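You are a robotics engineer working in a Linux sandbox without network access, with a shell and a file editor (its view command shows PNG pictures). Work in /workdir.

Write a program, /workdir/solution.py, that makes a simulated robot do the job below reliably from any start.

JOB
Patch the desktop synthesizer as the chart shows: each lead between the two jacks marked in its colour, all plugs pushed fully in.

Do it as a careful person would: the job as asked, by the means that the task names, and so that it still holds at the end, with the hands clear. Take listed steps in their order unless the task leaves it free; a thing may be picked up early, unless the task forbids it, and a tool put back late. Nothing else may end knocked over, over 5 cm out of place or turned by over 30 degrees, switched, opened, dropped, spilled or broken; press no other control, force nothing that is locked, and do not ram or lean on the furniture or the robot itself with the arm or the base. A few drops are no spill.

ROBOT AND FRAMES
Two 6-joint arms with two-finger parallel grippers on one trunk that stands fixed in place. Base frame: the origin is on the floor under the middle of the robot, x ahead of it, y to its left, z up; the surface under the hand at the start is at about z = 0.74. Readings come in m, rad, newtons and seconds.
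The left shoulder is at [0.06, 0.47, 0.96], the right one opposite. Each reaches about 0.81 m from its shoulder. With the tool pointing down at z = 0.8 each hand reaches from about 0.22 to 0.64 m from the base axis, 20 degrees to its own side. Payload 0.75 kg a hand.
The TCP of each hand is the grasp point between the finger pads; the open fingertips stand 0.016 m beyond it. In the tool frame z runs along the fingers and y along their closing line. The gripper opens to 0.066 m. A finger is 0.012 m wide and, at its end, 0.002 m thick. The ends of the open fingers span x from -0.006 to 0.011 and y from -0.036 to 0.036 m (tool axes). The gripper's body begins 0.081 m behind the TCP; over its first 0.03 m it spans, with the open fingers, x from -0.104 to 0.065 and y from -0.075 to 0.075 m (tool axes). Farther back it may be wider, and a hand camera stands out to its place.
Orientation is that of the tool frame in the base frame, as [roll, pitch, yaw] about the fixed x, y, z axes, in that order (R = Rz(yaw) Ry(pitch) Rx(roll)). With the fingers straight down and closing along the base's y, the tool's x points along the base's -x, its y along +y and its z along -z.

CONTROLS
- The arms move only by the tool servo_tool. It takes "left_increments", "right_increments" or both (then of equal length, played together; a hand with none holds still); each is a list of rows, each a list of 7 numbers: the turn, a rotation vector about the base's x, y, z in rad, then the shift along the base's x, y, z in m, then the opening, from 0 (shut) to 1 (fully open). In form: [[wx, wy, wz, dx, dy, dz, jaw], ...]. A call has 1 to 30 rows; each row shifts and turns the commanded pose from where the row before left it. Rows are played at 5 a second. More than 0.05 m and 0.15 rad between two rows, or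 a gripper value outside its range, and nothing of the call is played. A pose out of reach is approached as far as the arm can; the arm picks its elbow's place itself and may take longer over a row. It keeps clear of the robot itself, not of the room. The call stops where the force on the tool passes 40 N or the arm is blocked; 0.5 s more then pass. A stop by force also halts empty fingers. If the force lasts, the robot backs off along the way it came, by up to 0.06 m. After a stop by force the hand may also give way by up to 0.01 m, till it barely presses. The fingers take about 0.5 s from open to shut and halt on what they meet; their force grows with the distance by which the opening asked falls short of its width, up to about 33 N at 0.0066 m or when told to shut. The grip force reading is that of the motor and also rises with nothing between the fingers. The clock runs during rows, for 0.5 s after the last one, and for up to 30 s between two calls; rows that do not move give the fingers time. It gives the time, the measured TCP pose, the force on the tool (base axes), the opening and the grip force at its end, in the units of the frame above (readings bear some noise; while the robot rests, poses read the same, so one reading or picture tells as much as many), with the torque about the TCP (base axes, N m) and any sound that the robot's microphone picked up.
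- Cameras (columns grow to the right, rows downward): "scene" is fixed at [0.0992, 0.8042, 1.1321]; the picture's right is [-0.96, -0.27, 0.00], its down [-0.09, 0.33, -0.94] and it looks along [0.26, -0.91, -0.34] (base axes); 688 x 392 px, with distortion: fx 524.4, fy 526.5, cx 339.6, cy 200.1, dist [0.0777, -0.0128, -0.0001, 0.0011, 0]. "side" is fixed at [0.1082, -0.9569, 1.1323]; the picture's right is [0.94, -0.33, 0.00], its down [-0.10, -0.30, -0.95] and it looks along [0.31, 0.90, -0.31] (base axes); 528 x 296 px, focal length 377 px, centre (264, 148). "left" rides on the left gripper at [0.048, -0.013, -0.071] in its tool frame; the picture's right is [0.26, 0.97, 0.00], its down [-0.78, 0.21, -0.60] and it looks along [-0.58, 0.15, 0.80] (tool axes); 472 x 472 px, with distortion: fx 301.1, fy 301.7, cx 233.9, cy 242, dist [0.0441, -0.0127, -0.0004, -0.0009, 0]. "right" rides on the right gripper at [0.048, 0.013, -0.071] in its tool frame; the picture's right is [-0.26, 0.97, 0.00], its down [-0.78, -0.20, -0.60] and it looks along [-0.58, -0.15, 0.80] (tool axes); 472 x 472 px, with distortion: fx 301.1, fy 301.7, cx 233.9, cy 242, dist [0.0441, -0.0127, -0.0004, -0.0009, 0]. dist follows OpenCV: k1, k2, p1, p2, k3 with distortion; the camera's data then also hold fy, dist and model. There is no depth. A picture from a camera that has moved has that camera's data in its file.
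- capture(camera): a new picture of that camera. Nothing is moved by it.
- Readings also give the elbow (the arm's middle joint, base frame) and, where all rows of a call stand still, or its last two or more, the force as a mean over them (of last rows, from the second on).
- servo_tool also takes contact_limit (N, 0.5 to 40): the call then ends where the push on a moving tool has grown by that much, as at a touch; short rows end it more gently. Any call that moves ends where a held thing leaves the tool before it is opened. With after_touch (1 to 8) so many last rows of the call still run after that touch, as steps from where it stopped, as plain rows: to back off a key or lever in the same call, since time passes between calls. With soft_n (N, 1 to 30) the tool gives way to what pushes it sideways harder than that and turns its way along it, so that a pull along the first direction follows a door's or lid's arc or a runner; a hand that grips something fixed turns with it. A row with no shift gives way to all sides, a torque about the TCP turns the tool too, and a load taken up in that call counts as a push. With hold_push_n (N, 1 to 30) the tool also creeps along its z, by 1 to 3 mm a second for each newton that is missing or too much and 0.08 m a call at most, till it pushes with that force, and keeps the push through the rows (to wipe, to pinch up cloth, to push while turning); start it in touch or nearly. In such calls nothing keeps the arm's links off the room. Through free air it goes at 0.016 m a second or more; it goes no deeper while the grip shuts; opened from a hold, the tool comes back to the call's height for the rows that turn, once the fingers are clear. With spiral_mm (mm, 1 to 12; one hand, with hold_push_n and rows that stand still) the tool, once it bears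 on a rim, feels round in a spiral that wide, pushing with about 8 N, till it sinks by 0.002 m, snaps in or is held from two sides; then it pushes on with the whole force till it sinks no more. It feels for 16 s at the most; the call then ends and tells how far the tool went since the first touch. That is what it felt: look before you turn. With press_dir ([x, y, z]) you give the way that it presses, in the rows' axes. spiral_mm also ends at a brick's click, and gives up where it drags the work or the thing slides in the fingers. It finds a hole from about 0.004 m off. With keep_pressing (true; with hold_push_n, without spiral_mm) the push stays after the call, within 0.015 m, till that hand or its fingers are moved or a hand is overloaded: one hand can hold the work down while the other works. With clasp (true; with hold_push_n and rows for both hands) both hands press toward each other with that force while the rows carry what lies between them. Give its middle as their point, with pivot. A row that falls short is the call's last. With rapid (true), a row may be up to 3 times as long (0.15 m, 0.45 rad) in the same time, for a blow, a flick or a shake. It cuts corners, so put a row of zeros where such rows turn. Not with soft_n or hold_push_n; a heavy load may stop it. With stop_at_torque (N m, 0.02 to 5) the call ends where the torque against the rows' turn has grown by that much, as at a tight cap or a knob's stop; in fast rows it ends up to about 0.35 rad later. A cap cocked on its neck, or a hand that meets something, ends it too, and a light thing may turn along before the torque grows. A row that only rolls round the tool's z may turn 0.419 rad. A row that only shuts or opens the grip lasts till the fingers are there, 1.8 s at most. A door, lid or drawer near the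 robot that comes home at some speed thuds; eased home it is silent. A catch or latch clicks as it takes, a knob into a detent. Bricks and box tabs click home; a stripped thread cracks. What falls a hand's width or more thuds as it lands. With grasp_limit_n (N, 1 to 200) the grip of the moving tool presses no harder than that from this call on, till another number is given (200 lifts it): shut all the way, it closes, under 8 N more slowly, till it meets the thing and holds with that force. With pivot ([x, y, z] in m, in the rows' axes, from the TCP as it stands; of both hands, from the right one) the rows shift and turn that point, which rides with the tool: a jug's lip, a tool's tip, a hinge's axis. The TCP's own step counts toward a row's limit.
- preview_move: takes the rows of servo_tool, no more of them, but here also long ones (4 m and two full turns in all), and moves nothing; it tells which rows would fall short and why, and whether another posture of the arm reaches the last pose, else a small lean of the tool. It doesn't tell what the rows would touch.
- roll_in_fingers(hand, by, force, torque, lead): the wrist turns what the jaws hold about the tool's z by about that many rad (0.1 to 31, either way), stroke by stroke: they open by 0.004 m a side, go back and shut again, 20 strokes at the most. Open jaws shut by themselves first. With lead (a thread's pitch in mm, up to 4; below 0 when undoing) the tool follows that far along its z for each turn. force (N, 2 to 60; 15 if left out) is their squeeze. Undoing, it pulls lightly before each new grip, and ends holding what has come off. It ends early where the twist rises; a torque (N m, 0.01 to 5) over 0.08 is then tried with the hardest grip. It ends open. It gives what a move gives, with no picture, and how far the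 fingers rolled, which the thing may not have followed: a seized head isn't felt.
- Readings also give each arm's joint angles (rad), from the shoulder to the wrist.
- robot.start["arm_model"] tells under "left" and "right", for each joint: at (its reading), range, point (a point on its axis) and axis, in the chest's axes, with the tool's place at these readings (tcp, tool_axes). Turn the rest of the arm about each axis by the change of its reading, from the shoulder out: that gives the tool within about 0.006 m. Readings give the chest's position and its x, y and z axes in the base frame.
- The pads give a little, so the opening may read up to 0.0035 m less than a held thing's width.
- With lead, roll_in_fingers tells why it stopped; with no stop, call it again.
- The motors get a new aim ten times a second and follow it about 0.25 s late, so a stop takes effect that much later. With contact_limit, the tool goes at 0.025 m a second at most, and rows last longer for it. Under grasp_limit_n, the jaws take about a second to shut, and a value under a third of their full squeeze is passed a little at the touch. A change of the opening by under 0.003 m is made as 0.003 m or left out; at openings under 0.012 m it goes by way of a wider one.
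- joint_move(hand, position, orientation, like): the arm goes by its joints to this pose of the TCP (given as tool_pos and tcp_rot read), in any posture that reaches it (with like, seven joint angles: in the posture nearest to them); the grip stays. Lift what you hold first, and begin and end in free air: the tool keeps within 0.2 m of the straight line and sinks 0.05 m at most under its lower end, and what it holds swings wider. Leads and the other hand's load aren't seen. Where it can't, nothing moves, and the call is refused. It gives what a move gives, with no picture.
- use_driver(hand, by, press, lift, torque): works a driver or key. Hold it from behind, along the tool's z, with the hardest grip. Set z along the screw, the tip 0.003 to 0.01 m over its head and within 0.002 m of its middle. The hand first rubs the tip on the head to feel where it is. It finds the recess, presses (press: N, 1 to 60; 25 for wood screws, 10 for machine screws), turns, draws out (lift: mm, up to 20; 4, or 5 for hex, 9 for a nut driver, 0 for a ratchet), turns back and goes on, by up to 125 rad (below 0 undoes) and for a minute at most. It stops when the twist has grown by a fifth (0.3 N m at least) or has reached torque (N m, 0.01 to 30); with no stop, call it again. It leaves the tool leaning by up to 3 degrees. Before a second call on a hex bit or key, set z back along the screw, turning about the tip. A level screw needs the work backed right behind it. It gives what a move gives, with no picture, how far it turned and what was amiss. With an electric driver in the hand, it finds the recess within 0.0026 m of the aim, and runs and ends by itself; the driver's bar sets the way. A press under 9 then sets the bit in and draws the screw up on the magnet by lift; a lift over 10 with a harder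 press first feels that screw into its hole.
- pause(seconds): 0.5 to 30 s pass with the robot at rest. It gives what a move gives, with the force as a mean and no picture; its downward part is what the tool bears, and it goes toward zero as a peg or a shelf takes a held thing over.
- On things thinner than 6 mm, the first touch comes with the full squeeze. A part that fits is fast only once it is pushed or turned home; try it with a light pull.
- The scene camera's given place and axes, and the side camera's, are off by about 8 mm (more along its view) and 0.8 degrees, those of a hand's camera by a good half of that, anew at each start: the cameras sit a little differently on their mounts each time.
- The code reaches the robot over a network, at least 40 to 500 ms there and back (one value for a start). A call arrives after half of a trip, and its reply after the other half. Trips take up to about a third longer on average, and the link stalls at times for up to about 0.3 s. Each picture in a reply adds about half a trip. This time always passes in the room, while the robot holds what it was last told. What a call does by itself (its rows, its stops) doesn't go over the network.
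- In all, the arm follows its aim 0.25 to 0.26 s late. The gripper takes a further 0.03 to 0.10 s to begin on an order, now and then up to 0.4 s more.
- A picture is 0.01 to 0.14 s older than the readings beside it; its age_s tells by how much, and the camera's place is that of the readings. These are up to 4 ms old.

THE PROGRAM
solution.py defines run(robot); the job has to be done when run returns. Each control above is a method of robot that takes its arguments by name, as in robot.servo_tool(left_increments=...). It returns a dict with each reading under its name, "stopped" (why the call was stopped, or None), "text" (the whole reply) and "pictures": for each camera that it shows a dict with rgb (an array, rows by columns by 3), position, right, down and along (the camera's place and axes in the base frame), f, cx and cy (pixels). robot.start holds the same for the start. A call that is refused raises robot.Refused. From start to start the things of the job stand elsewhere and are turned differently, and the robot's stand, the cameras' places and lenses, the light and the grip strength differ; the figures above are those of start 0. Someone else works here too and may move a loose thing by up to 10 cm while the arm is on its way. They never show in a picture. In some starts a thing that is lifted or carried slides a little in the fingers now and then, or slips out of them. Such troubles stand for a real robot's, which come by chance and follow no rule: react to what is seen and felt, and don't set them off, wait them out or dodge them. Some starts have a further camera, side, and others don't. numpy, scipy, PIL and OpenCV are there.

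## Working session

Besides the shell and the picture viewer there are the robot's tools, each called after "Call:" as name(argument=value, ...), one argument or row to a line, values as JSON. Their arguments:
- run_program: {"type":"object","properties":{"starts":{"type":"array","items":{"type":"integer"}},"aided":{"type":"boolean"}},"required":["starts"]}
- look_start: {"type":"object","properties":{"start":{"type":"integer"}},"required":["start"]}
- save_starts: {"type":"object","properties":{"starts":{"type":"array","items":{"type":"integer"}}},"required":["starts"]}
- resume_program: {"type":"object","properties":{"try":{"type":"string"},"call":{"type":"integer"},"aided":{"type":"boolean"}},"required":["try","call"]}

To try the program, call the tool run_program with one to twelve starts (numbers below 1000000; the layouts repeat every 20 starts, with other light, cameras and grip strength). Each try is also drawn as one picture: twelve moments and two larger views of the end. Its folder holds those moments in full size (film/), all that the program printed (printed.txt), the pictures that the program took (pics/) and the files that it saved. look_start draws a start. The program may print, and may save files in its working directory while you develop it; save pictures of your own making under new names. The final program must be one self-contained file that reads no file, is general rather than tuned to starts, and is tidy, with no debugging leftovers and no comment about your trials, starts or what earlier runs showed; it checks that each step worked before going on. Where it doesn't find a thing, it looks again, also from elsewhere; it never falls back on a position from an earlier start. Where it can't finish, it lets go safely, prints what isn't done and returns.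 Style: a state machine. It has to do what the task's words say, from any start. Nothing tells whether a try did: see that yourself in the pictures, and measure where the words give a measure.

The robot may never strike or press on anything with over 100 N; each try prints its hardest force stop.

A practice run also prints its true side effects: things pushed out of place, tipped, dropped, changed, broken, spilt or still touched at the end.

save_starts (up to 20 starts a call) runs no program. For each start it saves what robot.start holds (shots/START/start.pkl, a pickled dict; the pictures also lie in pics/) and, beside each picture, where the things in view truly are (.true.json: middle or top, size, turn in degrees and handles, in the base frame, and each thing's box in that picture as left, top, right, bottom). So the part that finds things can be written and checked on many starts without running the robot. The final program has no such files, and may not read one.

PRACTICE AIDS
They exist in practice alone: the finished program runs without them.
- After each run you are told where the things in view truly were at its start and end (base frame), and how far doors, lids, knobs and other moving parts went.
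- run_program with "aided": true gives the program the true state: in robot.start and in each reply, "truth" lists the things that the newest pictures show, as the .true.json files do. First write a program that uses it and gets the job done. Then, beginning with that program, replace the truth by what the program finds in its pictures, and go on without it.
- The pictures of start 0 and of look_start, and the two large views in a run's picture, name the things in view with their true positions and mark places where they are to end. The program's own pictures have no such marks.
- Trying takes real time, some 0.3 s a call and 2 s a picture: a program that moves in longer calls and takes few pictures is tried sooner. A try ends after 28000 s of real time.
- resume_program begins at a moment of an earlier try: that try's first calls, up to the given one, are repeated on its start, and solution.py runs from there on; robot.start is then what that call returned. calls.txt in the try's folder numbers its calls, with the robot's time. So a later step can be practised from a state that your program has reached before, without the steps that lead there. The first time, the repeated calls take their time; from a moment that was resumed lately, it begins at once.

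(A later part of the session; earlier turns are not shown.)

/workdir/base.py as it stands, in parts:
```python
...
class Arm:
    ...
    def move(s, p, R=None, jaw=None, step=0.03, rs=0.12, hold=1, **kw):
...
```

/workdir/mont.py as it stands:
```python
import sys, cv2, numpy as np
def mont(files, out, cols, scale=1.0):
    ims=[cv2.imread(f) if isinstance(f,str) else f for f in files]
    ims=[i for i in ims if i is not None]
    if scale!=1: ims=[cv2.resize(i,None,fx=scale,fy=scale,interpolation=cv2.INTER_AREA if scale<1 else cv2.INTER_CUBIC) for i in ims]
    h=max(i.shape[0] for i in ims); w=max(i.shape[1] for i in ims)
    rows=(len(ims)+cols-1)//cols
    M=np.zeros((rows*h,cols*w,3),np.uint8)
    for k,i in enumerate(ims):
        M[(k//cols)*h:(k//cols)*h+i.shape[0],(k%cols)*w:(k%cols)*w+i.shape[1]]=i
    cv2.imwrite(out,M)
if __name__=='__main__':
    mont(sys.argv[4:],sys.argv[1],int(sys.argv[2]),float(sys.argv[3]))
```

View /workdir/v/a.png

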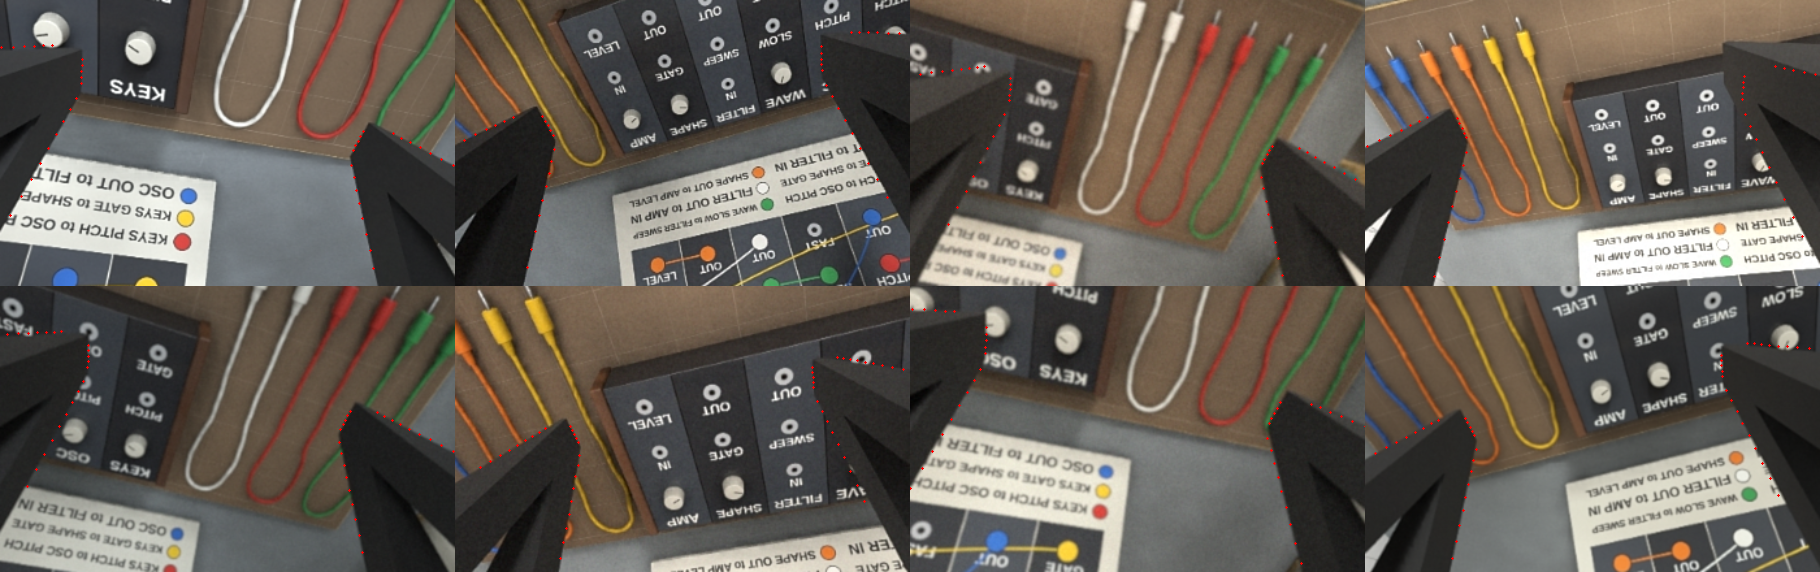

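```bash
mkdir -p /workdir/src; cd /workdir; cat > src/a_geom.py <<'E'
"""Patch the desktop synthesizer as its chart shows."""

import itertools

import cv2
import numpy as np
from scipy.ndimage import map_coordinates
from scipy.spatial.transform import Rotation

# --------------------------------------------------------------------------
# Shapes of the things (metres)
# --------------------------------------------------------------------------

SIDES = ("left", "right")
INWARD = {"left": -1.0, "right": 1.0}   # the way along y from a shoulder to the middle
UP = np.array([0.0, 0.0, 1.0])

MAT_Z = 0.749
PANEL_Z = 0.789
# Jacks and knobs as (column, row): columns count from the left, rows from the back.
JACKS = [(column, row) for column in range(6) for row in (1, 2)] + [(3, 0)]
KNOBS = [(column, 0) for column in range(6) if column != 3]
RING_RADIUS = 0.006
HOLE_RADIUS = 0.002


def grid_place(spot):
    """Place of a jack or knob in the panel's frame (x to the back, y to the left)."""
    column, row = spot
    return np.array([(1 - row) * 0.04, (2.5 - column) * 0.05, 0.0])


# --------------------------------------------------------------------------
# Geometry and kinematics
# --------------------------------------------------------------------------

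def rot_x(angle):
    c, s = np.cos(angle), np.sin(angle)
    return np.array([[1, 0, 0], [0, c, -s], [0, s, c]])


def rot_y(angle):
    c, s = np.cos(angle), np.sin(angle)
    return np.array([[c, 0, s], [0, 1, 0], [-s, 0, c]])


def rot_z(angle):
    c, s = np.cos(angle), np.sin(angle)
    return np.array([[c, -s, 0], [s, c, 0], [0, 0, 1]])


def turn(vector):
    return Rotation.from_rotvec(vector).as_matrix()


def turn_between(start, end):
    """Rotation vector, in the base's axes, that takes one orientation to another."""
    return Rotation.from_matrix(end @ start.T).as_rotvec()


def unit(vector):
    vector = np.asarray(vector, float)
    return vector / np.linalg.norm(vector, axis=-1, keepdims=True)


def wrap(angle):
    return (angle + np.pi) % (2 * np.pi) - np.pi


def heading(azimuth):
    return np.array([np.cos(azimuth), np.sin(azimuth), 0.0])


def leaning(azimuth, lean):
    """Tool axes with the fingers leaning from straight down toward an azimuth."""
    return rot_z(azimuth) @ rot_y(-lean) @ np.diag([-1.0, 1.0, -1.0])


UPPER_ARM = np.array([0.05955, 0.0, 0.3])
FOREARM = 0.3
HAND = 0.1997
WRIST_TO_TOOL = np.array([[0.0, 0.0, 1.0], [0.0, 1.0, 0.0], [-1.0, 0.0, 0.0]])


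def shoulder(side):
    return np.array([0.06, -0.47 * INWARD[side], 0.96])


def links(side, q):
    """Origin and axes of each of the six links."""
    sign = INWARD[side]
    base = rot_z(sign * q[0])
    upper = base @ rot_y(q[1])
    fore = upper @ rot_y(q[2] - np.pi / 2)
    roll = fore @ rot_x(sign * q[3])
    pitch = roll @ rot_y(q[4])
    hand = pitch @ rot_x(sign * q[5])
    start = shoulder(side)
    elbow = start + upper @ UPPER_ARM
    wrist = elbow + FOREARM * fore[:, 0]
    return [start, start, elbow, wrist, wrist, wrist], [base, upper, fore, roll, pitch, hand]


def forward(side, q):
    origins, axes = links(side, q)
    return origins[5] + HAND * axes[5][:, 0], axes[5] @ WRIST_TO_TOOL


def inverse(side, pos, rot):
    """Joint angles (elbow up, wrist bent forward) for a tool pose, or None out of reach."""
    sign = INWARD[side]
    wrist = pos - HAND * rot[:, 2] - shoulder(side)
    azimuth, out = np.arctan2(wrist[1], wrist[0]), np.hypot(wrist[0], wrist[1])
    span, upper = np.linalg.norm(wrist), np.linalg.norm(UPPER_ARM)
    cosine = (upper ** 2 + span ** 2 - FOREARM ** 2) / (2 * upper * span)
    if abs(cosine) > 1:
        return None
    rise = np.arctan2(wrist[2], out) + np.arccos(cosine)
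    slope = np.arctan2(wrist[2] - upper * np.sin(rise), out - upper * np.cos(rise))
    lean = np.arctan2(UPPER_ARM[2], UPPER_ARM[0]) - rise
    m = (rot_z(azimuth) @ rot_y(-slope)).T @ rot @ WRIST_TO_TOOL.T
    return np.array([sign * azimuth, lean, np.pi / 2 - slope - lean,
                     sign * np.arctan2(m[1, 0], -m[2, 0]), np.arccos(np.clip(m[0, 0], -1, 1)),
                     sign * np.arctan2(m[0, 1], m[0, 2])])


def gravity_torques(side, q):
    """Rough load on each joint in N m; the joints flex in proportion to it."""
    origins, axes = links(side, q)
    masses = [(1, 0.80, (0.02, 0, 0.226)), (2, 1.11, (0.148, 0, 0)),
              (4, 0.41, (0.047, 0, 0.011)), (5, 0.59, (0.113, 0, 0.024))]
    sign = INWARD[side]
    hinges = [sign * axes[0][:, 2], axes[1][:, 1], axes[2][:, 1],
              sign * axes[3][:, 0], axes[4][:, 1], sign * axes[5][:, 0]]
    torques = np.zeros(6)
    for link, mass, centre in masses:
        place = origins[link] + axes[link] @ centre
        for joint in range(link + 1):
            lever, hinge = place - origins[joint], hinges[joint]
            torques[joint] += 9.81 * mass * (lever[0] * hinge[1] - lever[1] * hinge[0])
    return torques

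E
cat > src/b_cam.py <<'E'

# --------------------------------------------------------------------------
# Pictures
# --------------------------------------------------------------------------

class Picture:
    """A picture with its camera; pos and rot hold the best known pose of the camera."""

    def __init__(self, raw, side=None, joints=None, opening=None):
        self.side, self.joints, self.opening = side, joints, opening
        self.rgb = np.asarray(raw["rgb"], np.float32)
        self.grey = self.rgb.mean(axis=2)
        self.focal = np.array([raw["f"], raw.get("fy", raw["f"])])
        self.centre = np.array([raw["cx"], raw["cy"]])
        self.dist = np.array(raw.get("dist", np.zeros(5)), float)
        left, _, right = np.linalg.svd(np.column_stack([raw["right"], raw["down"], raw["along"]]))
        self.read_pos, self.read_rot = np.array(raw["position"], float), left @ right
        self.pos, self.rot = self.read_pos, self.read_rot

    def pixels(self, points, pose=None):
        """Where points appear; those behind the camera land far outside the picture."""
        pos, rot = pose or (self.pos, self.rot)
        local = (np.asarray(points, float) - pos) @ rot
        depth = np.maximum(local[..., 2], 1e-4)
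        x, y = local[..., 0] / depth, local[..., 1] / depth
        k1, k2, p1, p2, k3 = self.dist
        r2 = np.minimum(x * x + y * y, 2.0)
        radial = 1 + r2 * (k1 + r2 * (k2 + r2 * k3))
        bent = np.stack([x * radial + 2 * p1 * x * y + p2 * (r2 + 2 * x * x),
                         y * radial + 2 * p2 * x * y + p1 * (r2 + 2 * y * y)], axis=-1)
        return np.where(local[..., 2:] > 1e-3, bent * self.focal + self.centre, -1e4)

    def rays(self, pixels):
        matrix = np.array([[self.focal[0], 0, self.centre[0]], [0, self.focal[1], self.centre[1]], [0, 0, 1]])
        flat = cv2.undistortPoints(np.array(pixels, float).reshape(-1, 1, 2), matrix, self.dist)[:, 0]
        return unit(np.column_stack([flat, np.ones(len(flat))])) @ self.rot.T

    def on_level(self, pixels, z):
        rays = self.rays(pixels)
        return self.pos + rays * ((z - self.pos[2]) / rays[:, 2:])

    def inside(self, pixels, margin=2):
        limit = np.array(self.grey.shape[::-1]) - 1 - margin
        return np.all((pixels >= margin) & (pixels <= limit), axis=-1)

    def sample(self, image, pixels):
        where = [pixels[..., 1], pixels[..., 0]]
        if image.ndim == 2:
            return map_coordinates(image, where, order=1, mode="nearest")
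        return np.stack([map_coordinates(image[..., k], where, order=1, mode="nearest") for k in range(3)], axis=-1)

    def flattened(self, image, points):
        """The image seen at a grid of points, and which of them lie within the picture."""
        pixels = self.pixels(points).astype(np.float32)
        return cv2.remap(image, pixels, None, cv2.INTER_LINEAR, borderMode=cv2.BORDER_REPLICATE), self.inside(pixels)


def plane_grid(centre, half_x, half_y, step, axes=np.eye(3)):
    """Points of a plane; the first index runs along its x, the second along its y."""
    xs = np.arange(-round(half_x / step), round(half_x / step) + 1) * step
    ys = np.arange(-round(half_y / step), round(half_y / step) + 1) * step
    return centre + xs[:, None, None] * axes[:, 0] + ys[None, :, None] * axes[:, 1]


def peak_offset(before, at, after):
    """Offset of a parabola's top from the middle one of three samples."""
    return np.clip(0.5 * (before - after) / np.minimum(before - 2 * at + after, -1e-9), -0.5, 0.5)


def strongest(profiles):
    """Fractional index and height of each row's largest value."""
    rows = np.arange(len(profiles))
    best = np.clip(profiles.argmax(axis=1), 1, profiles.shape[1] - 2)
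    height = profiles[rows, best]
    return best + peak_offset(profiles[rows, best - 1], height, profiles[rows, best + 1]), height


def robust_fit(residuals, prior, covariance, start=None, rounds=6):
    """Most likely parameters and their covariance; residuals come in units of their noise."""
    x = np.array(prior if start is None else start, float)
    information = np.linalg.inv(covariance)
    for _ in range(rounds):
        r = residuals(x)
        slopes = np.column_stack([(residuals(x + 1e-6 * e) - r) / 1e-6 for e in np.eye(len(x))])
        weights = 1 / (1 + (r / 2.5) ** 2)
        total = information + slopes.T @ (weights[:, None] * slopes)
        x = x - np.linalg.solve(total, slopes.T @ (weights * r) + information @ (x - prior))
    return x, np.linalg.inv(total)

E
cat > src/c_calib.py <<'E'

# --------------------------------------------------------------------------
# Calibration: where the panel is, and where hands and cameras truly are
# --------------------------------------------------------------------------

class Calibration:
    """A Kalman filter over the panel's place and each arm's errors.

    An arm has joint offsets, flex under gravity, a camera that sits a little
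    off its mount, and play, which is forgotten as the joints move.
    """

    OFFSET = np.radians([0.6, 0.8, 1.2, 2.0, 1.5, 1.5])
    FLEX_MEAN = np.radians([0.0, 0.05, 0.15, 0.0, 0.0, 0.0])
    FLEX = np.radians([0.01, 0.06, 0.25, 1.2, 1.2, 0.01])
    MOUNT = np.array([0.003] * 3 + [0.006] * 3)
    PLAY = np.radians([0.15, 0.15, 0.2, 0.45, 0.45, 0.45])

    def __init__(self, mounts):
        self.mounts = mounts
        arm_mean = np.concatenate([np.zeros(6), self.FLEX_MEAN, np.zeros(12)])
        arm_spread = np.concatenate([self.OFFSET, self.FLEX, self.MOUNT, self.PLAY])
        self.x = np.concatenate([[0.43, 0.0, PANEL_Z, 0.0], arm_mean, arm_mean])
        self.cov = np.diag(np.concatenate([[0.3, 0.3, 0.002, 0.3], arm_spread, arm_spread]) ** 2)
        self.joints = {}

    @staticmethod
    def _first(side):
        return 4 + 24 * SIDES.index(side)

    def _reduction(self, side, q):
        """Matrix from the state to (panel, joint errors, camera's mount) in one posture."""
        first = self._first(side)
        matrix = np.zeros((16, len(self.x)))
        matrix[:4, :4] = np.eye(4)
        matrix[4:10, first:first + 6] = matrix[4:10, first + 18:first + 24] = np.eye(6)
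        matrix[4:10, first + 6:first + 12] = np.diag(gravity_torques(side, q))
        matrix[10:, first + 12:first + 18] = np.eye(6)
        return matrix

    def moved(self, side, q):
        """Let the play of the joints that have moved become uncertain again."""
        change = np.abs(q - self.joints.get(side, q))
        keep = np.ones(len(self.x))
        play = slice(self._first(side) + 18, self._first(side) + 24)
        keep[play] = np.exp(-(change + 0.2 * change.max() + 0.003) / 0.25)
        self.x = self.x * keep
        self.cov = self.cov * np.outer(keep, keep)
        self.cov[play, play] += np.diag((1 - keep[play] ** 2) * self.PLAY ** 2)
        self.joints[side] = q

    @staticmethod
    def _shifted(side, q, errors, pos, rot):
        read_pos, read_rot = forward(side, q)
        true_pos, true_rot = forward(side, q + errors)
        change = true_rot @ read_rot.T
        return true_pos + change @ (pos - read_pos), change @ rot

    def true_pose(self, side, q, pos, rot):
        return self._shifted(side, q, (self._reduction(side, q) @ self.x)[4:10], pos, rot)

    def read_joints(self, side, pos, rot):
        """What the joints read when the tool truly has this pose; None out of reach."""
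        q = inverse(side, pos, rot)
        return None if q is None else q - (self._reduction(side, q) @ self.x)[4:10]

    def camera_in_tool(self, side, errors=None):
        if errors is None:
            errors = self.x[self._first(side) + 12:self._first(side) + 18]
        pos, rot = self.mounts[side]
        return pos + errors[:3], turn(errors[3:]) @ rot

    def _tool(self, picture, reduced):
        mount_pos, mount_rot = self.mounts[picture.side]
        rot = picture.read_rot @ mount_rot.T
        return self._shifted(picture.side, picture.joints, reduced[4:10], picture.read_pos - rot @ mount_pos, rot)

    def _camera(self, picture, reduced):
        pos, rot = self._tool(picture, reduced)
        mount_pos, mount_rot = self.camera_in_tool(picture.side, reduced[10:])
        return pos + rot @ mount_pos, rot @ mount_rot

    def place(self, picture):
        """Give a picture the best known poses of its camera and of its hand."""
        reduced = self._reduction(picture.side, picture.joints) @ self.x
        picture.pos, picture.rot = self._camera(picture, reduced)
        picture.tool_pos, picture.tool_rot = self._tool(picture, reduced)
        picture.mount = self.camera_in_tool(picture.side)
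        return picture

    def _update(self, picture, residuals, rounds=6):
        matrix = self._reduction(picture.side, picture.joints)
        prior, spread = matrix @ self.x, matrix @ self.cov @ matrix.T
        found, left = robust_fit(residuals, prior, spread, rounds=rounds)
        gain = self.cov @ matrix.T @ np.linalg.inv(spread)
        self.x = self.x + gain @ (found - prior)
        self.cov = self.cov - gain @ (spread - left) @ gain.T
        self.cov = (self.cov + self.cov.T) / 2
        self.place(picture)
        return residuals(found)

    def saw_jacks(self, picture, jacks, pixels):
        local = np.array([grid_place(jack) for jack in jacks])

        def residuals(reduced):
            places = reduced[:3] + local @ rot_z(reduced[3]).T
            return (picture.pixels(places, self._camera(picture, reduced)) - pixels).ravel() / 0.35

        return self._update(picture, residuals, rounds=10)

    def saw_fingers(self, picture, points, pixels, normals):
        def residuals(reduced):
            seen = picture.pixels(points, self.camera_in_tool(picture.side, reduced[10:]))
            return ((seen - pixels) * normals).sum(axis=1) / 0.8

        return self._update(picture, residuals, rounds=10)

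    @property
    def centre(self):
        return self.x[:3].copy()

    @property
    def yaw(self):
        return self.x[3]

    def from_panel(self, local):
        return self.x[:3] + np.asarray(local, float) @ rot_z(self.yaw).T

    def to_panel(self, points):
        return (np.asarray(points, float) - self.x[:3]) @ rot_z(self.yaw)

    def jack(self, jack):
        return self.from_panel(grid_place(jack))

E
cat > src/d_panel.py <<'E'

# --------------------------------------------------------------------------
# Seeing the panel
# --------------------------------------------------------------------------

def ring_pattern(step):
    radius = np.linalg.norm(plane_grid(np.zeros(3), 0.0085, 0.0085, step), axis=2)
    ring = np.clip((RING_RADIUS - radius) / step + 0.5, 0, 1) * np.clip((radius - HOLE_RADIUS) / step + 0.5, 0, 1)
    return cv2.GaussianBlur(ring.astype(np.float32), (0, 0), 0.0005 / step)


def find_rings(picture, centre, half_x, half_y):
    """Places at the panel's height that look like a jack: a bright ring round a dark hole."""
    step = 0.001
    points = plane_grid(centre, half_x, half_y, step)
    flat, seen = picture.flattened(picture.grey, points)
    pattern = ring_pattern(step)
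    border = len(pattern) // 2
    match = np.pad(cv2.matchTemplate(flat, pattern, cv2.TM_CCOEFF_NORMED), border)
    match *= cv2.erode(seen.astype(np.uint8), np.ones((11, 11), np.uint8))
    peaks = np.argwhere((match > 0.72) & (match >= cv2.dilate(match, np.ones((9, 9), np.uint8))))
    found = []
    for i, j in peaks:
        patch = flat[i - border:i + border + 1, j - border:j + border + 1]
        bright, dark = np.median(patch[pattern > 0.8]), np.median(patch[pattern < 0.05])
        hole = flat[i - 1:i + 2, j - 1:j + 2].min()
        if bright > 1.4 * dark + 10 and hole < bright - 0.2 * (bright - dark):
            found.append(points[i, j])
    return np.reshape(found, (-1, 3))


def ring_centre(picture, guess):
    """Pixel of a ring's centre, from a circle through its outer edge; None if it isn't clear."""
    angles = np.linspace(0, 2 * np.pi, 36, endpoint=False)
    spokes = np.column_stack([np.cos(angles), np.sin(angles), np.zeros(len(angles))])
    radii = RING_RADIUS + np.linspace(-0.002, 0.002, 17)
    centre = np.array(guess, float)
    for _ in range(3):
        pixels = picture.pixels(centre + radii[None, :, None] * spokes[:, None, :])
        profiles = picture.sample(picture.grey, pixels)
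        index, drop = strongest(profiles[:, :-4] - profiles[:, 4:])
        reach = np.interp(index + 2, np.arange(len(radii)), radii)
        good = picture.inside(pixels).all(axis=1) & (drop > max(5.0, 0.3 * np.percentile(drop, 75)))
        if good.sum() < 18:
            return None
        design = np.column_stack([spokes[:, :2], np.ones(len(angles))])
        weights = good * 1.0
        for _ in range(6):
            fit = np.linalg.lstsq(np.vstack([design * weights[:, None], [0, 0, 1.5]]),
                                  np.append(reach * weights, 1.5 * RING_RADIUS), rcond=None)[0]
            miss = np.abs(design @ fit - reach)
            weights = good / (1 + (miss / 0.0003) ** 2)
        centre[:2] += fit[:2]
    if (good & (miss < 0.0004)).sum() < 20 or abs(fit[2] - RING_RADIUS) > 0.0007:
        return None
    return picture.pixels(centre)


def match_grid(picture, rings):
    """Which ring is which jack, with no knowledge of the panel's place; None if in doubt."""
    if len(rings) < 5:
        return None
    grid = np.array([grid_place(jack)[:2] for jack in JACKS])
    flat = rings[:, :2]
    results = {}
    for a, b in itertools.permutations(range(len(flat)), 2):
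        step = flat[b] - flat[a]
        if abs(np.linalg.norm(step) - 0.05) > 0.006 or step[1] < 0.035:
            continue
        axes = np.array([[step[1], -step[0]], step]) / 0.05
        for anchor in grid:
            places = flat[a] + (grid - anchor) @ axes
            for tolerance in (0.009, 0.006, 0.004):
                gaps = np.linalg.norm(places[:, None] - flat[None], axis=2)
                hit, ring = gaps.min(axis=1) < tolerance, gaps.argmin(axis=1)
                if hit.sum() < 4 or len(set(grid[hit, 0])) < 2:
                    break
                design = np.column_stack([grid, np.ones(len(grid))])
                places = design @ np.linalg.lstsq(design[hit], flat[ring[hit]], rcond=None)[0]
            else:
                pixels = picture.pixels(np.column_stack([places, np.full(len(places), rings[0, 2])]))
                missing = ~hit & picture.inside(pixels, 10) & ~behind_fingers(picture, pixels, 8)
                pairs = tuple((JACKS[k], ring[k]) for k in np.flatnonzero(hit))
                results[tuple(np.round(places.mean(axis=0) / 0.001))] = (hit.sum() - missing.sum(), pairs)
    ranked = sorted(results.items(), key=lambda item: -item[1][0])
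    if not ranked:
        return None
    place, (score, pairs) = ranked[0]
    rivals = [other for where, (other, _) in ranked if np.linalg.norm(np.subtract(where, place)) > 20]
    if score < 5 or (rivals and rivals[0] > score - 2):
        return None
    return [jack for jack, _ in pairs], rings[[ring for _, ring in pairs]]


def measure_rings(calibration, picture, jacks, places):
    """Correct the calibration with rings seen at these places; gives the jacks that fit."""
    measured = [(jack, ring_centre(picture, place)) for jack, place in zip(jacks, places)]
    measured = [(jack, pixel) for jack, pixel in measured if pixel is not None]
    if not measured:
        return []
    jacks, pixels = [jack for jack, _ in measured], np.array([pixel for _, pixel in measured])
    misses = np.abs(calibration.saw_jacks(picture, jacks, pixels)).reshape(-1, 2).max(axis=1)
    return [jack for jack, miss in zip(jacks, misses) if miss < 5]


def locate_panel(calibration, picture):
    """Find the panel anywhere in a picture and correct the calibration with it."""
    below = picture.on_level([picture.centre - [0, 60]], PANEL_Z)[0]
    matched = match_grid(picture, find_rings(picture, below, 0.25, 0.32))
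    return [] if matched is None else measure_rings(calibration, picture, *matched)


def track_panel(calibration, picture, jacks=JACKS):
    """Correct the calibration with those of the jacks that show near their expected places."""
    rings = find_rings(picture, calibration.centre, 0.08, 0.17)
    if len(rings) == 0 or len(jacks) == 0:
        return []
    expected = np.array([calibration.jack(jack) for jack in jacks])
    offsets = rings[None] - expected[:, None]
    near = offsets[np.linalg.norm(offsets, axis=2) < 0.017]
    if len(near) == 0:
        return []
    votes = (np.linalg.norm(near[:, None] - near[None], axis=2) < 0.006).sum(axis=1)
    shift = near[np.argmax(votes - 20 * np.linalg.norm(near, axis=1))]
    gaps = np.linalg.norm(offsets - shift, axis=2)
    hits = np.flatnonzero(gaps.min(axis=1) < 0.008)
    return measure_rings(calibration, picture, [jacks[k] for k in hits], rings[gaps.argmin(axis=1)[hits]])

E
cat > src/e_fingers.py <<'E'

# --------------------------------------------------------------------------
# Seeing the fingers
# --------------------------------------------------------------------------

# A fingertip in tool axes: its two corners, its thickness, and how it widens toward the hand.
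TIP_FRONT, TIP_BACK, TIP_Z, TIP_THICKNESS = 0.008, -0.002, 0.016, 0.002
FRONT_SLOPE, OUTER_SLOPE, BACK_SLOPE = 0.2, 0.5, 0.18


def finger_corners(opening, sign):
    """Corners of one finger's outline as its hand's camera sees it."""
    front = np.array([TIP_FRONT, sign * (opening / 2 + TIP_THICKNESS), TIP_Z])
    tip = np.array([TIP_FRONT, sign * opening / 2, TIP_Z])
    back = np.array([TIP_BACK, sign * opening / 2, TIP_Z])
    return front, np.array([FRONT_SLOPE, sign * OUTER_SLOPE, -1.0]), tip, back, np.array([-BACK_SLOPE, 0.0, -1.0])


def behind_fingers(picture, pixels, margin):
    """Which pixels are covered by the fingers, or lie within a margin of them."""
    covered = np.zeros(np.shape(pixels)[:-1], bool)
    for sign in (-1, 1):
        front, outward, tip, back, inward = finger_corners(picture.opening, sign)
        chain = picture.pixels([front + 0.03 * outward, front, tip, back, back + 0.03 * inward], picture.mount)
        middle = (chain[0] + chain[2] + chain[4]) / 3
        within = np.ones_like(covered)
        for a, b in ((0, 1), (2, 3), (3, 4)):
            along = unit(chain[b] - chain[a])
            normal = np.array([along[1], -along[0]])
            normal *= np.sign(normal @ (middle - chain[a]))
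            within &= (pixels - chain[a]) @ normal > -margin
        covered |= within
    return covered

E
cat > lib.py <<'E'
import glob,pickle
for _f in sorted(glob.glob('/workdir/src/[a-y]_*.py')): exec(compile(open(_f).read(),_f,'exec'))
np.set_printoptions(precision=4, suppress=True, linewidth=170)
from mont import mont
def rpy(r): return Rotation.from_euler('xyz', r).as_matrix()
def q6(r,side): return np.delete(np.array(r[side+'_joint angles']),2)
def mounts_of(st):
    m={}
    for side in SIDES:
        p=Picture(st['pictures'][side]); R=rpy(st[side+'_tcp_rot']); m[side]=(R.T@(p.pos-st[side+'_tool_pos']),R.T@p.rot)
    return m
def pic_of(cal,raw,r,side):
    p=Picture(raw,side,q6(r,side),r[side+'_opening']); cal.moved(side,p.joints); return cal.place(p)
E
cat > t7.py <<'E'
from lib import *
import time
for s in range(20):
    st=pickle.load(open(f'shots/{s}/start.pkl','rb')); o=[]
    for side in SIDES:
        cal=Calibration(mounts_of(st)); p=pic_of(cal,st['pictures'][side],st,side)
        n=len(find_rings(p,p.on_level([p.centre-[0,60]],PANEL_Z)[0],.25,.32))
        j=locate_panel(cal,p); o+= [n,len(j),cal.x[:4].round(3) if j else '']
    print(s,*o)
for s in (1,12,7):
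    st,log=pickle.load(open(f'runs/003_start{s}/log.pkl','rb')); cal=Calibration(mounts_of(st)); ok=set(); t=time.time(); E=[]
    for i,l in enumerate(log):
        if l[0]!='cap': continue
        side=l[1]; p=pic_of(cal,l[4]['pictures'][side],log[i-1][4],side); a=(p.tool_pos,p.tool_rot)
        j=track_panel(cal,p) if side in ok else locate_panel(cal,p)
        if j: ok.add(side)
        E.append((len(j),np.linalg.norm(p.tool_pos-a[0])*1000,np.degrees(np.linalg.norm(turn_between(a[1],p.tool_rot)))))
    E=np.array(E); print(s,time.time()-t,cal.x[:4]); print(E[:,0].astype(int)); print(E[:,1].round(1)); print(E[:,2].round(1))
E
python3 t7.py
```

```text
0 3 0  13 13 [ 0.337 -0.066  0.79   0.056]
1 6 5 [ 0.435 -0.032  0.789 -0.043] 7 7 [ 0.442 -0.036  0.789 -0.035]
2 5 0  9 9 [ 0.44  -0.035  0.789 -0.008]
3 6 5 [0.381 0.024 0.79  0.017] 11 11 [0.392 0.026 0.79  0.041]
4 6 6 [ 0.456 -0.009  0.789  0.009] 7 6 [ 0.455 -0.03   0.789 -0.081]
5 5 0  12 12 [ 0.462 -0.047  0.79  -0.023]
6 5 0  7 7 [ 0.452 -0.017  0.79  -0.02 ]
7 5 5 [ 0.394  0.024  0.789 -0.001] 11 11 [ 0.409  0.023  0.79  -0.027]
8 3 0  11 11 [ 0.44  -0.035  0.79   0.005]
9 7 7 [ 0.444 -0.004  0.789  0.017] 11 10 [ 0.439 -0.025  0.789 -0.069]
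10 4 0  11 11 [ 0.447 -0.081  0.79  -0.022]
11 5 5 [ 0.444 -0.127  0.789 -0.042] 12 12 [ 0.447 -0.124  0.79  -0.045]
12 4 0  4 0 
13 3 0  7 7 [ 0.482 -0.081  0.789  0.041]
14 5 4 [ 0.434 -0.025  0.789  0.028] 7 7 [ 0.45  -0.051  0.789 -0.01 ]
15 6 5 [ 0.451  0.025  0.789 -0.001] 8 8 [ 0.451  0.027  0.79  -0.023]
16 5 5 [ 0.44  -0.025  0.789 -0.016] 5 5 [ 0.434 -0.022  0.79   0.068]
17 3 0  10 10 [ 0.456 -0.039  0.79  -0.033]
18 5 0  7 0 
19 7 6 [ 0.436 -0.025  0.79   0.017] 8 8 [ 0.437 -0.025  0.79   0.016]
1 2.0410780906677246 [ 0.4485 -0.029   0.7917  0.0092]
[ 8  5  9 12  6  9  2  5 10  6  7  7  7  7  6  8  3  5  6  9  7 10  4  5  8  7  7  8 10  8 10  5  5  5 10 13  8  8 11  5 11  9  5  8  5  5  9  4  9  6  6 11]
[12.3  2.9  0.9  1.4  1.5  1.4  2.8  2.5  3.5  2.   3.3  7.4  3.   0.9  2.4  0.7  1.8  2.2  1.4  3.1  1.8  2.1  1.7  1.8  2.6  2.1  1.3  2.2  1.9  1.3  2.3  6.1  1.9
  1.9  2.1  5.4  0.4  3.1  1.1  1.6  2.3  2.3  1.4  2.5  0.7  2.   1.9  1.2  2.8  1.1  3.4  1.1]
[3.6 0.5 0.6 0.9 0.4 0.5 0.5 0.3 0.4 0.4 0.2 0.5 0.4 0.2 0.4 0.1 0.2 0.2 0.3 0.3 0.2 0.2 0.3 0.3 0.6 0.2 2.8 0.5 0.2 0.2 0.2 0.7 0.3 0.5 0.3 0.7 0.1 0.5 0.3 0.4 0.2 0.2
 0.1 0.4 0.1 0.3 0.2 0.2 0.3 0.1 0.5 0.2]
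12 2.0150179862976074 [ 0.3496 -0.0742  0.7914  0.004 ]
[ 8  5  8  9 12  7  8  8  3  4 11  5  6  8 10 10  8  2  5  8 11  7  8 10  8  8  6  6  8 10  9  9  9  8 11 12  6 10  7  7 10  6  9  7  8  6  8  4 10  6  8 11]
[ 7.   1.6  2.   0.6  2.1  1.   1.5  1.4  2.   2.3  3.5  1.4  3.   5.9  3.3  1.4  0.9  2.6  2.   1.1  2.8  1.9  0.7  1.9  1.5  1.1 10.7  4.5  1.1  0.7  1.4  2.2  1.
  1.5  3.1  1.3  0.5  1.8  0.9  1.6  2.8  4.2  0.7  0.4  2.8  0.8  1.9  1.5  2.4  2.7  1.7  1.2]
[1.1 0.4 0.3 0.7 0.7 0.2 0.3 0.2 0.3 0.3 0.3 0.3 0.3 0.4 0.4 0.5 0.1 0.3 0.3 0.3 0.2 0.3 0.1 0.3 0.3 0.2 1.8 0.8 0.2 0.1 0.1 0.2 0.1 0.2 0.2 0.3 0.4 0.2 0.1 0.2 0.3 0.7
 0.1 0.2 0.5 0.1 0.2 0.2 0.2 0.6 0.2 0.3]
7 2.0010554790496826 [0.4066 0.0237 0.7914 0.0178]
[ 7  8  7  4  8  9 12  5  8  6  5  8 10  6 12  6  8  7  9 10  8  5  9  7 10  6  7  8  8 11  6 11  8 11  6  2  4 11  5  7  9  7  5  7  2  3  7  6  8  8  9 11]
[2.6 0.6 4.4 0.7 1.  2.4 1.5 1.1 1.1 3.6 0.9 1.  2.5 1.1 3.  1.9 4.4 3.1 1.5 0.5 0.4 2.7 2.  1.8 1.7 1.5 6.7 1.4 1.4 2.3 4.  2.4 0.2 1.6 2.2 3.  1.8 3.6 3.1 1.5 3.2 1.9
 2.6 0.7 1.6 1.6 3.3 0.8 3.8 3.2 2.  2.2]
[0.7 0.3 0.4 0.2 0.3 0.4 0.2 0.2 0.2 0.5 0.1 0.3 0.3 0.3 0.4 0.6 0.5 0.5 0.3 0.3 0.1 0.4 0.2 0.2 0.2 0.4 2.8 0.3 0.4 0.3 0.7 0.2 0.1 0.4 0.2 0.6 0.3 0.5 0.3 0.1 0.5 0.3
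 0.4 0.3 0.2 0.1 0.4 0.1 0.6 0.5 0.2 0.3]
```

```bash
cd /workdir; cat > t8.py <<'E'
from lib import *
def pics(s):
    st,log=pickle.load(open(f'runs/003_start{s}/log.pkl','rb')); cal=Calibration(mounts_of(st)); ok=set(); P=[]
    for rep in range(2):
      for i,l in enumerate(log):
        if l[0]!='cap': continue
        side=l[1]; p=pic_of(cal,l[4]['pictures'][side],log[i-1][4],side)
        j=track_panel(cal,p) if side in ok else locate_panel(cal,p)
        if j: ok.add(side)
        if rep and len(j)>=6: p.pos=cal.to_panel(p.pos); p.rot=rz(-cal.yaw)@p.rot; P.append(p)
    print(cal.x[:4]); return P
rz=rot_z
def stack(P,g):
    A=[]
    for p in P:
        f,ok=p.flattened(p.rgb,g); ok&=~behind_fingers(p,p.pixels(g),15); f=f.copy(); f[~ok]=np.nan; A.append(f)
    return np.array(A)
import warnings; warnings.simplefilter('ignore')
from scipy.optimize import minimize
if __name__=='__main__':
  ims=[]
  for s in (1,7):
    P=pics(s)
    def chart(x,step): 
        ax=rot_y(-x[1]); return plane_grid(np.array([x[0],0,0.04]),.13,.17,step,ax)
    def cost(x):
        A=stack(P[::2],chart(x,.002)[25:105,15:-15]).mean(3); A=A/np.nanmean(A,axis=(1,2),keepdims=True); return np.nanmean(np.nanstd(A,axis=0))
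    best=min(((cost([a,b]),a,b) for a in np.arange(.12,.2,.008) for b in np.radians([50,55,60,65,70])))
    r=minimize(cost,best[1:],method='Nelder-Mead',options=dict(maxfev=50,initial_simplex=np.array(best[1:])+[[0,0],[.004,0],[0,.04]])); print(r.x,np.degrees(r.x[1]),r.fun)
    ims.append(np.nan_to_num(np.nanmedian(stack(P,chart(r.x,.0005)),axis=0))[::-1,::-1,::-1].astype(np.uint8))
    ims.append(np.nan_to_num(np.nanmedian(stack(P,plane_grid(np.zeros(3),.10,.17,.0005)),axis=0))[::-1,::-1,::-1].astype(np.uint8))
  mont(ims,'v/a.png',2)
E
time python3 t8.py
```

```text
[ 0.4486 -0.0288  0.792   0.0093]
[0.2124 1.0365] 59.38460051544676 0.11274174600839615
[0.4066 0.0236 0.7915 0.0182]
[0.2067 1.0401] 59.594646637742926 0.13712361454963684
real	0m32.132s
user	0m29.496s
sys	0m2.627s
```

View /workdir/v/a.png

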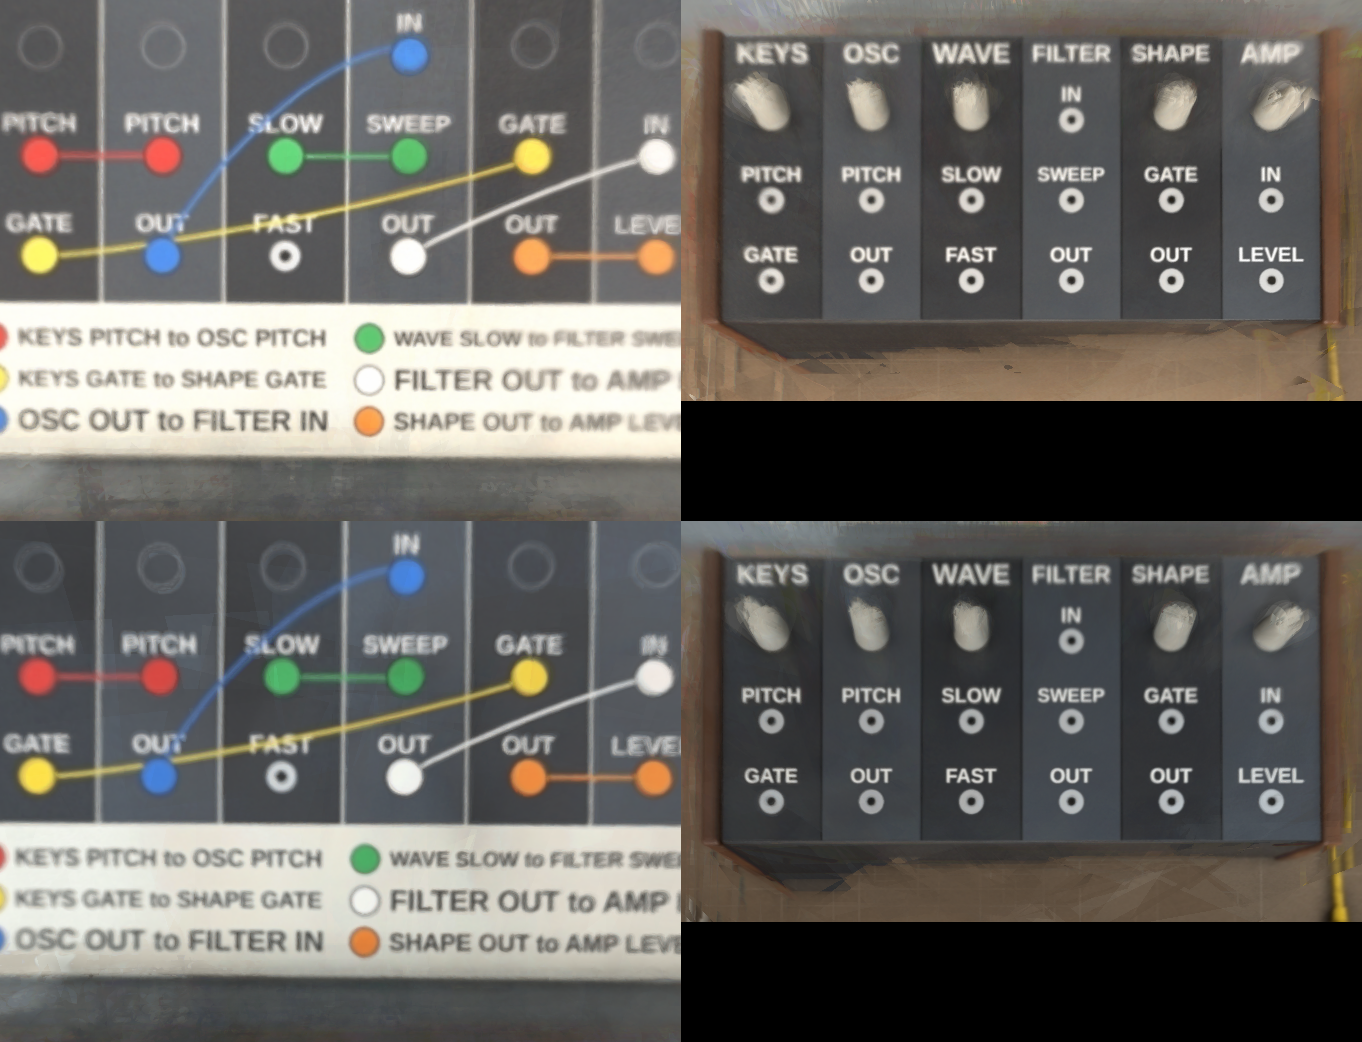

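```bash
cd /workdir; sed -i 's/^PANEL_Z = 0.789/PANEL_Z = 0.791/' src/a_geom.py; cat > src/m_hand.py <<'E'

# --------------------------------------------------------------------------
# Moving a hand
# --------------------------------------------------------------------------

FULL_OPENING = 0.066


class Hand:
    """One arm, moved in true poses: the calibration and the joints' friction are allowed for."""

    # How far each joint trails its command while it moves, in rad.
    TRAIL = np.array([0.004, 0.014, 0.009, 0.005, 0.004, 0.005])

    def __init__(self, robot, side, calibration, readings):
        self.robot, self.side, self.calibration, self.readings = robot, side, calibration, readings
        self.trail = np.zeros(6)
        self.jaw = FULL_OPENING

    def reading(self, name):
        return np.array(self.readings[f"{self.side}_{name}"], float)

    @property
    def opening(self):
        return float(self.reading("opening"))

    def read_pose(self):
        return self.reading("tool_pos"), Rotation.from_euler("xyz", self.reading("tcp_rot")).as_matrix()

    @property
    def joints(self):
        """The joint angles; worked out from the pose, which is read more finely, where the two agree."""
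        coarse = np.delete(self.reading("joint angles"), 2)
        fine = inverse(self.side, *self.read_pose())
        return fine if fine is not None and np.abs(fine - coarse).max() < 0.02 else coarse

    def pose(self):
        return self.calibration.true_pose(self.side, self.joints, *self.read_pose())

    def look(self):
        raw = self.robot.capture(camera=self.side)["pictures"][self.side]
        self.calibration.moved(self.side, self.joints)
        return self.calibration.place(Picture(raw, self.side, self.joints, self.opening))

    def play(self, steps, **options):
        """Play rows of (turn, shift) at the present jaw setting; gives the last reply."""
        rows = [[float(value) for value in step] + [self.jaw / FULL_OPENING] for step in steps]
        for first in range(0, len(rows), 30):
            reply = self.robot.servo_tool(**{f"{self.side}_increments": rows[first:first + 30]}, **options)
            self.readings.update(reply)
            self.calibration.moved(self.side, self.joints)
            if reply["stopped"]:
                self.trail = np.zeros(6)
                break
        return reply

    def steps_through(self, poses):
        """Rows that take the tool through these true poses."""
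        q = self.joints
        command = forward(self.side, q + self.trail)
        steps = []
        for pos, rot in poses:
            aim = self.calibration.read_joints(self.side, pos, rot)
            if aim is None:
                raise Trouble(f"the {self.side} hand can't reach {np.round(pos, 3)}")
            share = np.minimum(np.abs(aim - q) / 0.003, 1)
            self.trail = self.trail + share * (np.sign(aim - q) * self.TRAIL - self.trail)
            q, before, command = aim, command, forward(self.side, aim + self.trail)
            step = np.concatenate([turn_between(before[1], command[1]), command[0] - before[0]])
            parts = int(max(np.linalg.norm(step[:3]) / 0.145, np.linalg.norm(step[3:]) / 0.048)) + 1
            steps += [step / parts] * parts
        return steps

    def move(self, *waypoints, pace=0.025, **options):
        """Go through true poses along straight lines; pace is the distance per row."""
        poses, here = [], self.pose()
        for waypoint in waypoints:
            poses += between(here, waypoint, pace)
            here = waypoint
        return self.play(self.steps_through(poses) + [np.zeros(6)], **options)

    def set_jaw(self, width, **options):
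        self.jaw = width
        return self.play([np.zeros(6)] * 2, **options)

    def pose_to_see(self, target, rot, distance, row=130):
        """Tool pose that has a point in the middle of a row of the camera's picture."""
        mount_pos, mount_rot = self.calibration.camera_in_tool(self.side)
        sight = mount_rot @ unit([0.0, (row - 240) / 300, 1.0])
        return target - rot @ (mount_pos + distance * sight), rot


def azimuth_of(rot):
    return np.arctan2(-rot[0, 1], rot[1, 1])


def between(start, end, pace):
    """Poses from start to end: the place moves straight, azimuth and lean change evenly."""
    swing = wrap(azimuth_of(end[1]) - azimuth_of(start[1]))
    first, last = (rot_z(-azimuth_of(rot)) @ rot for _, rot in (start, end))
    tilt = turn_between(first, last)
    count = int(max(np.linalg.norm(end[0] - start[0]) / pace, np.hypot(swing, np.linalg.norm(tilt)) / (4.5 * pace))) + 1
    return [(start[0] + share * (end[0] - start[0]),
             rot_z(azimuth_of(start[1]) + share * swing) @ turn(share * tilt) @ first)
            for share in np.arange(1, count + 1) / count]


class Trouble(Exception):
    """A step could not be done."""

E
cat > dev.py <<'E'

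import pickle as _pk, traceback as _tb, time as _time
np.set_printoptions(precision=4, suppress=True, linewidth=200)
_OUT=open('out.txt','w'); _CALLS=[]; _PICS=[]; _T=[0]
def note(*a):
    print(f'[{len(_CALLS)} p{len(_PICS)-1} t{_T[0]}]',*a,file=_OUT,flush=True)
class Spy:
    def __init__(s,r): s.r=r; s.start=r.start; s.Refused=r.Refused
    def __getattr__(s,n):
        def f(**k):
            rep=getattr(s.r,n)(**k); _T[0]=rep.get('time',_T[0])
            _CALLS.append((n,k,{a:b for a,b in rep.items() if a!='pictures'})); s.last=rep
            if n=='capture': s.raw=rep['pictures'][k['camera']]; s.truth=rep.get('truth')
            if rep.get('stopped'): note('STOP',rep['stopped'])
            return rep
        return f
_look=Hand.look
def _spied(self):
    p=_look(self); c=self.calibration
    _PICS.append(dict(raw=self.robot.raw,side=self.side,joints=p.joints,opening=p.opening,x=c.x.copy(),cov=c.cov.astype(np.float32),call=len(_CALLS),truth=self.robot.truth,tag=_TAG[0])); return p
_TAG=['']
Hand.look=_spied
def dump(robot,**more):
    _pk.dump(dict(start=robot.start,calls=_CALLS,pics=_PICS,**more),open('log.pkl','wb'))
def setup(robot):
    readings=dict(robot.start); m={}
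    for side in SIDES:
        p=Picture(readings['pictures'][side]); R=Rotation.from_euler('xyz',readings[side+'_tcp_rot']).as_matrix(); m[side]=(R.T@(p.pos-readings[side+'_tool_pos']),R.T@p.rot)
    cal=Calibration(m)
    return cal,{s:Hand(robot,s,cal,readings) for s in SIDES}
E
cat > exp.py <<'E'
def run(robot):
    robot=Spy(robot)
    try:
        cal,H=setup(robot)
        def park(side): H[side].move((np.array([0.30,-0.36*INWARD[side],1.0]),leaning(0,0)))
        def go(h,pose):
            h.move(pose); p,R=h.pose(); note(h.side,'err',((p-pose[0])*1000).round(1),np.degrees(turn_between(pose[1],R)).round(1))
        park('right'); found=False
        for side in SIDES:
            h=H[side]; s=INWARD[side]
            for dx,dy in ((0,0),(-.08,0),(.06,0),(0,-.08),(0,.08)):
                tgt=(cal.centre if found else np.array([0.42,0,PANEL_Z]))+[dx,dy-0.06*s,0]
                go(h,h.pose_to_see(tgt,leaning(-0.26*s,0.1),0.30,150)); _TAG[0]='locate'
                j=locate_panel(cal,h.look()); note('locate',len(j),cal.x[:4])
                if len(j)>=5: found=True; break
            for az,lean,d in ((0.3,0.55,0.24),):
                go(h,h.pose_to_see(cal.from_panel([0,-0.05*s,0]),leaning(az*s,lean),d,100)); _TAG[0]='cal'
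                note('track',len(track_panel(cal,h.look())))
            if side==('left' if cal.centre[1]>0 else 'right'):
                go(h,h.pose_to_see(cal.from_panel([0.236,0,0.085]),leaning(-0.1*s,0.9),0.33,115)); _TAG[0]='chart'; h.look()
            go(h,h.pose_to_see(cal.from_panel([-0.03,-0.15*s,0]),leaning(0,-0.45),0.2,150)); _TAG[0]='cal'
            note('track',len(track_panel(cal,h.look())))
            go(h,h.pose_to_see(cal.from_panel([-0.115,-0.28*s,-0.036]),leaning(0,-0.5),0.22,150)); _TAG[0]='plugs'; h.look()
            go(h,h.pose_to_see(cal.from_panel([-0.115,-0.28*s,-0.036]),leaning(0,-0.7),0.15,150))
            for w in (0.066,0.03,0.014):
                h.set_jaw(w); _TAG[0]='fingers'; h.look()
            h.jaw=FULL_OPENING
            park(side)
    except Exception: note(_tb.format_exc()); print(_tb.format_exc())
    dump(robot)
E
cat > mk.sh <<'E'
cat src/[a-y]_*.py dev.py exp.py > solution.py
E
sh mk.sh
```

```text
(no output)
```

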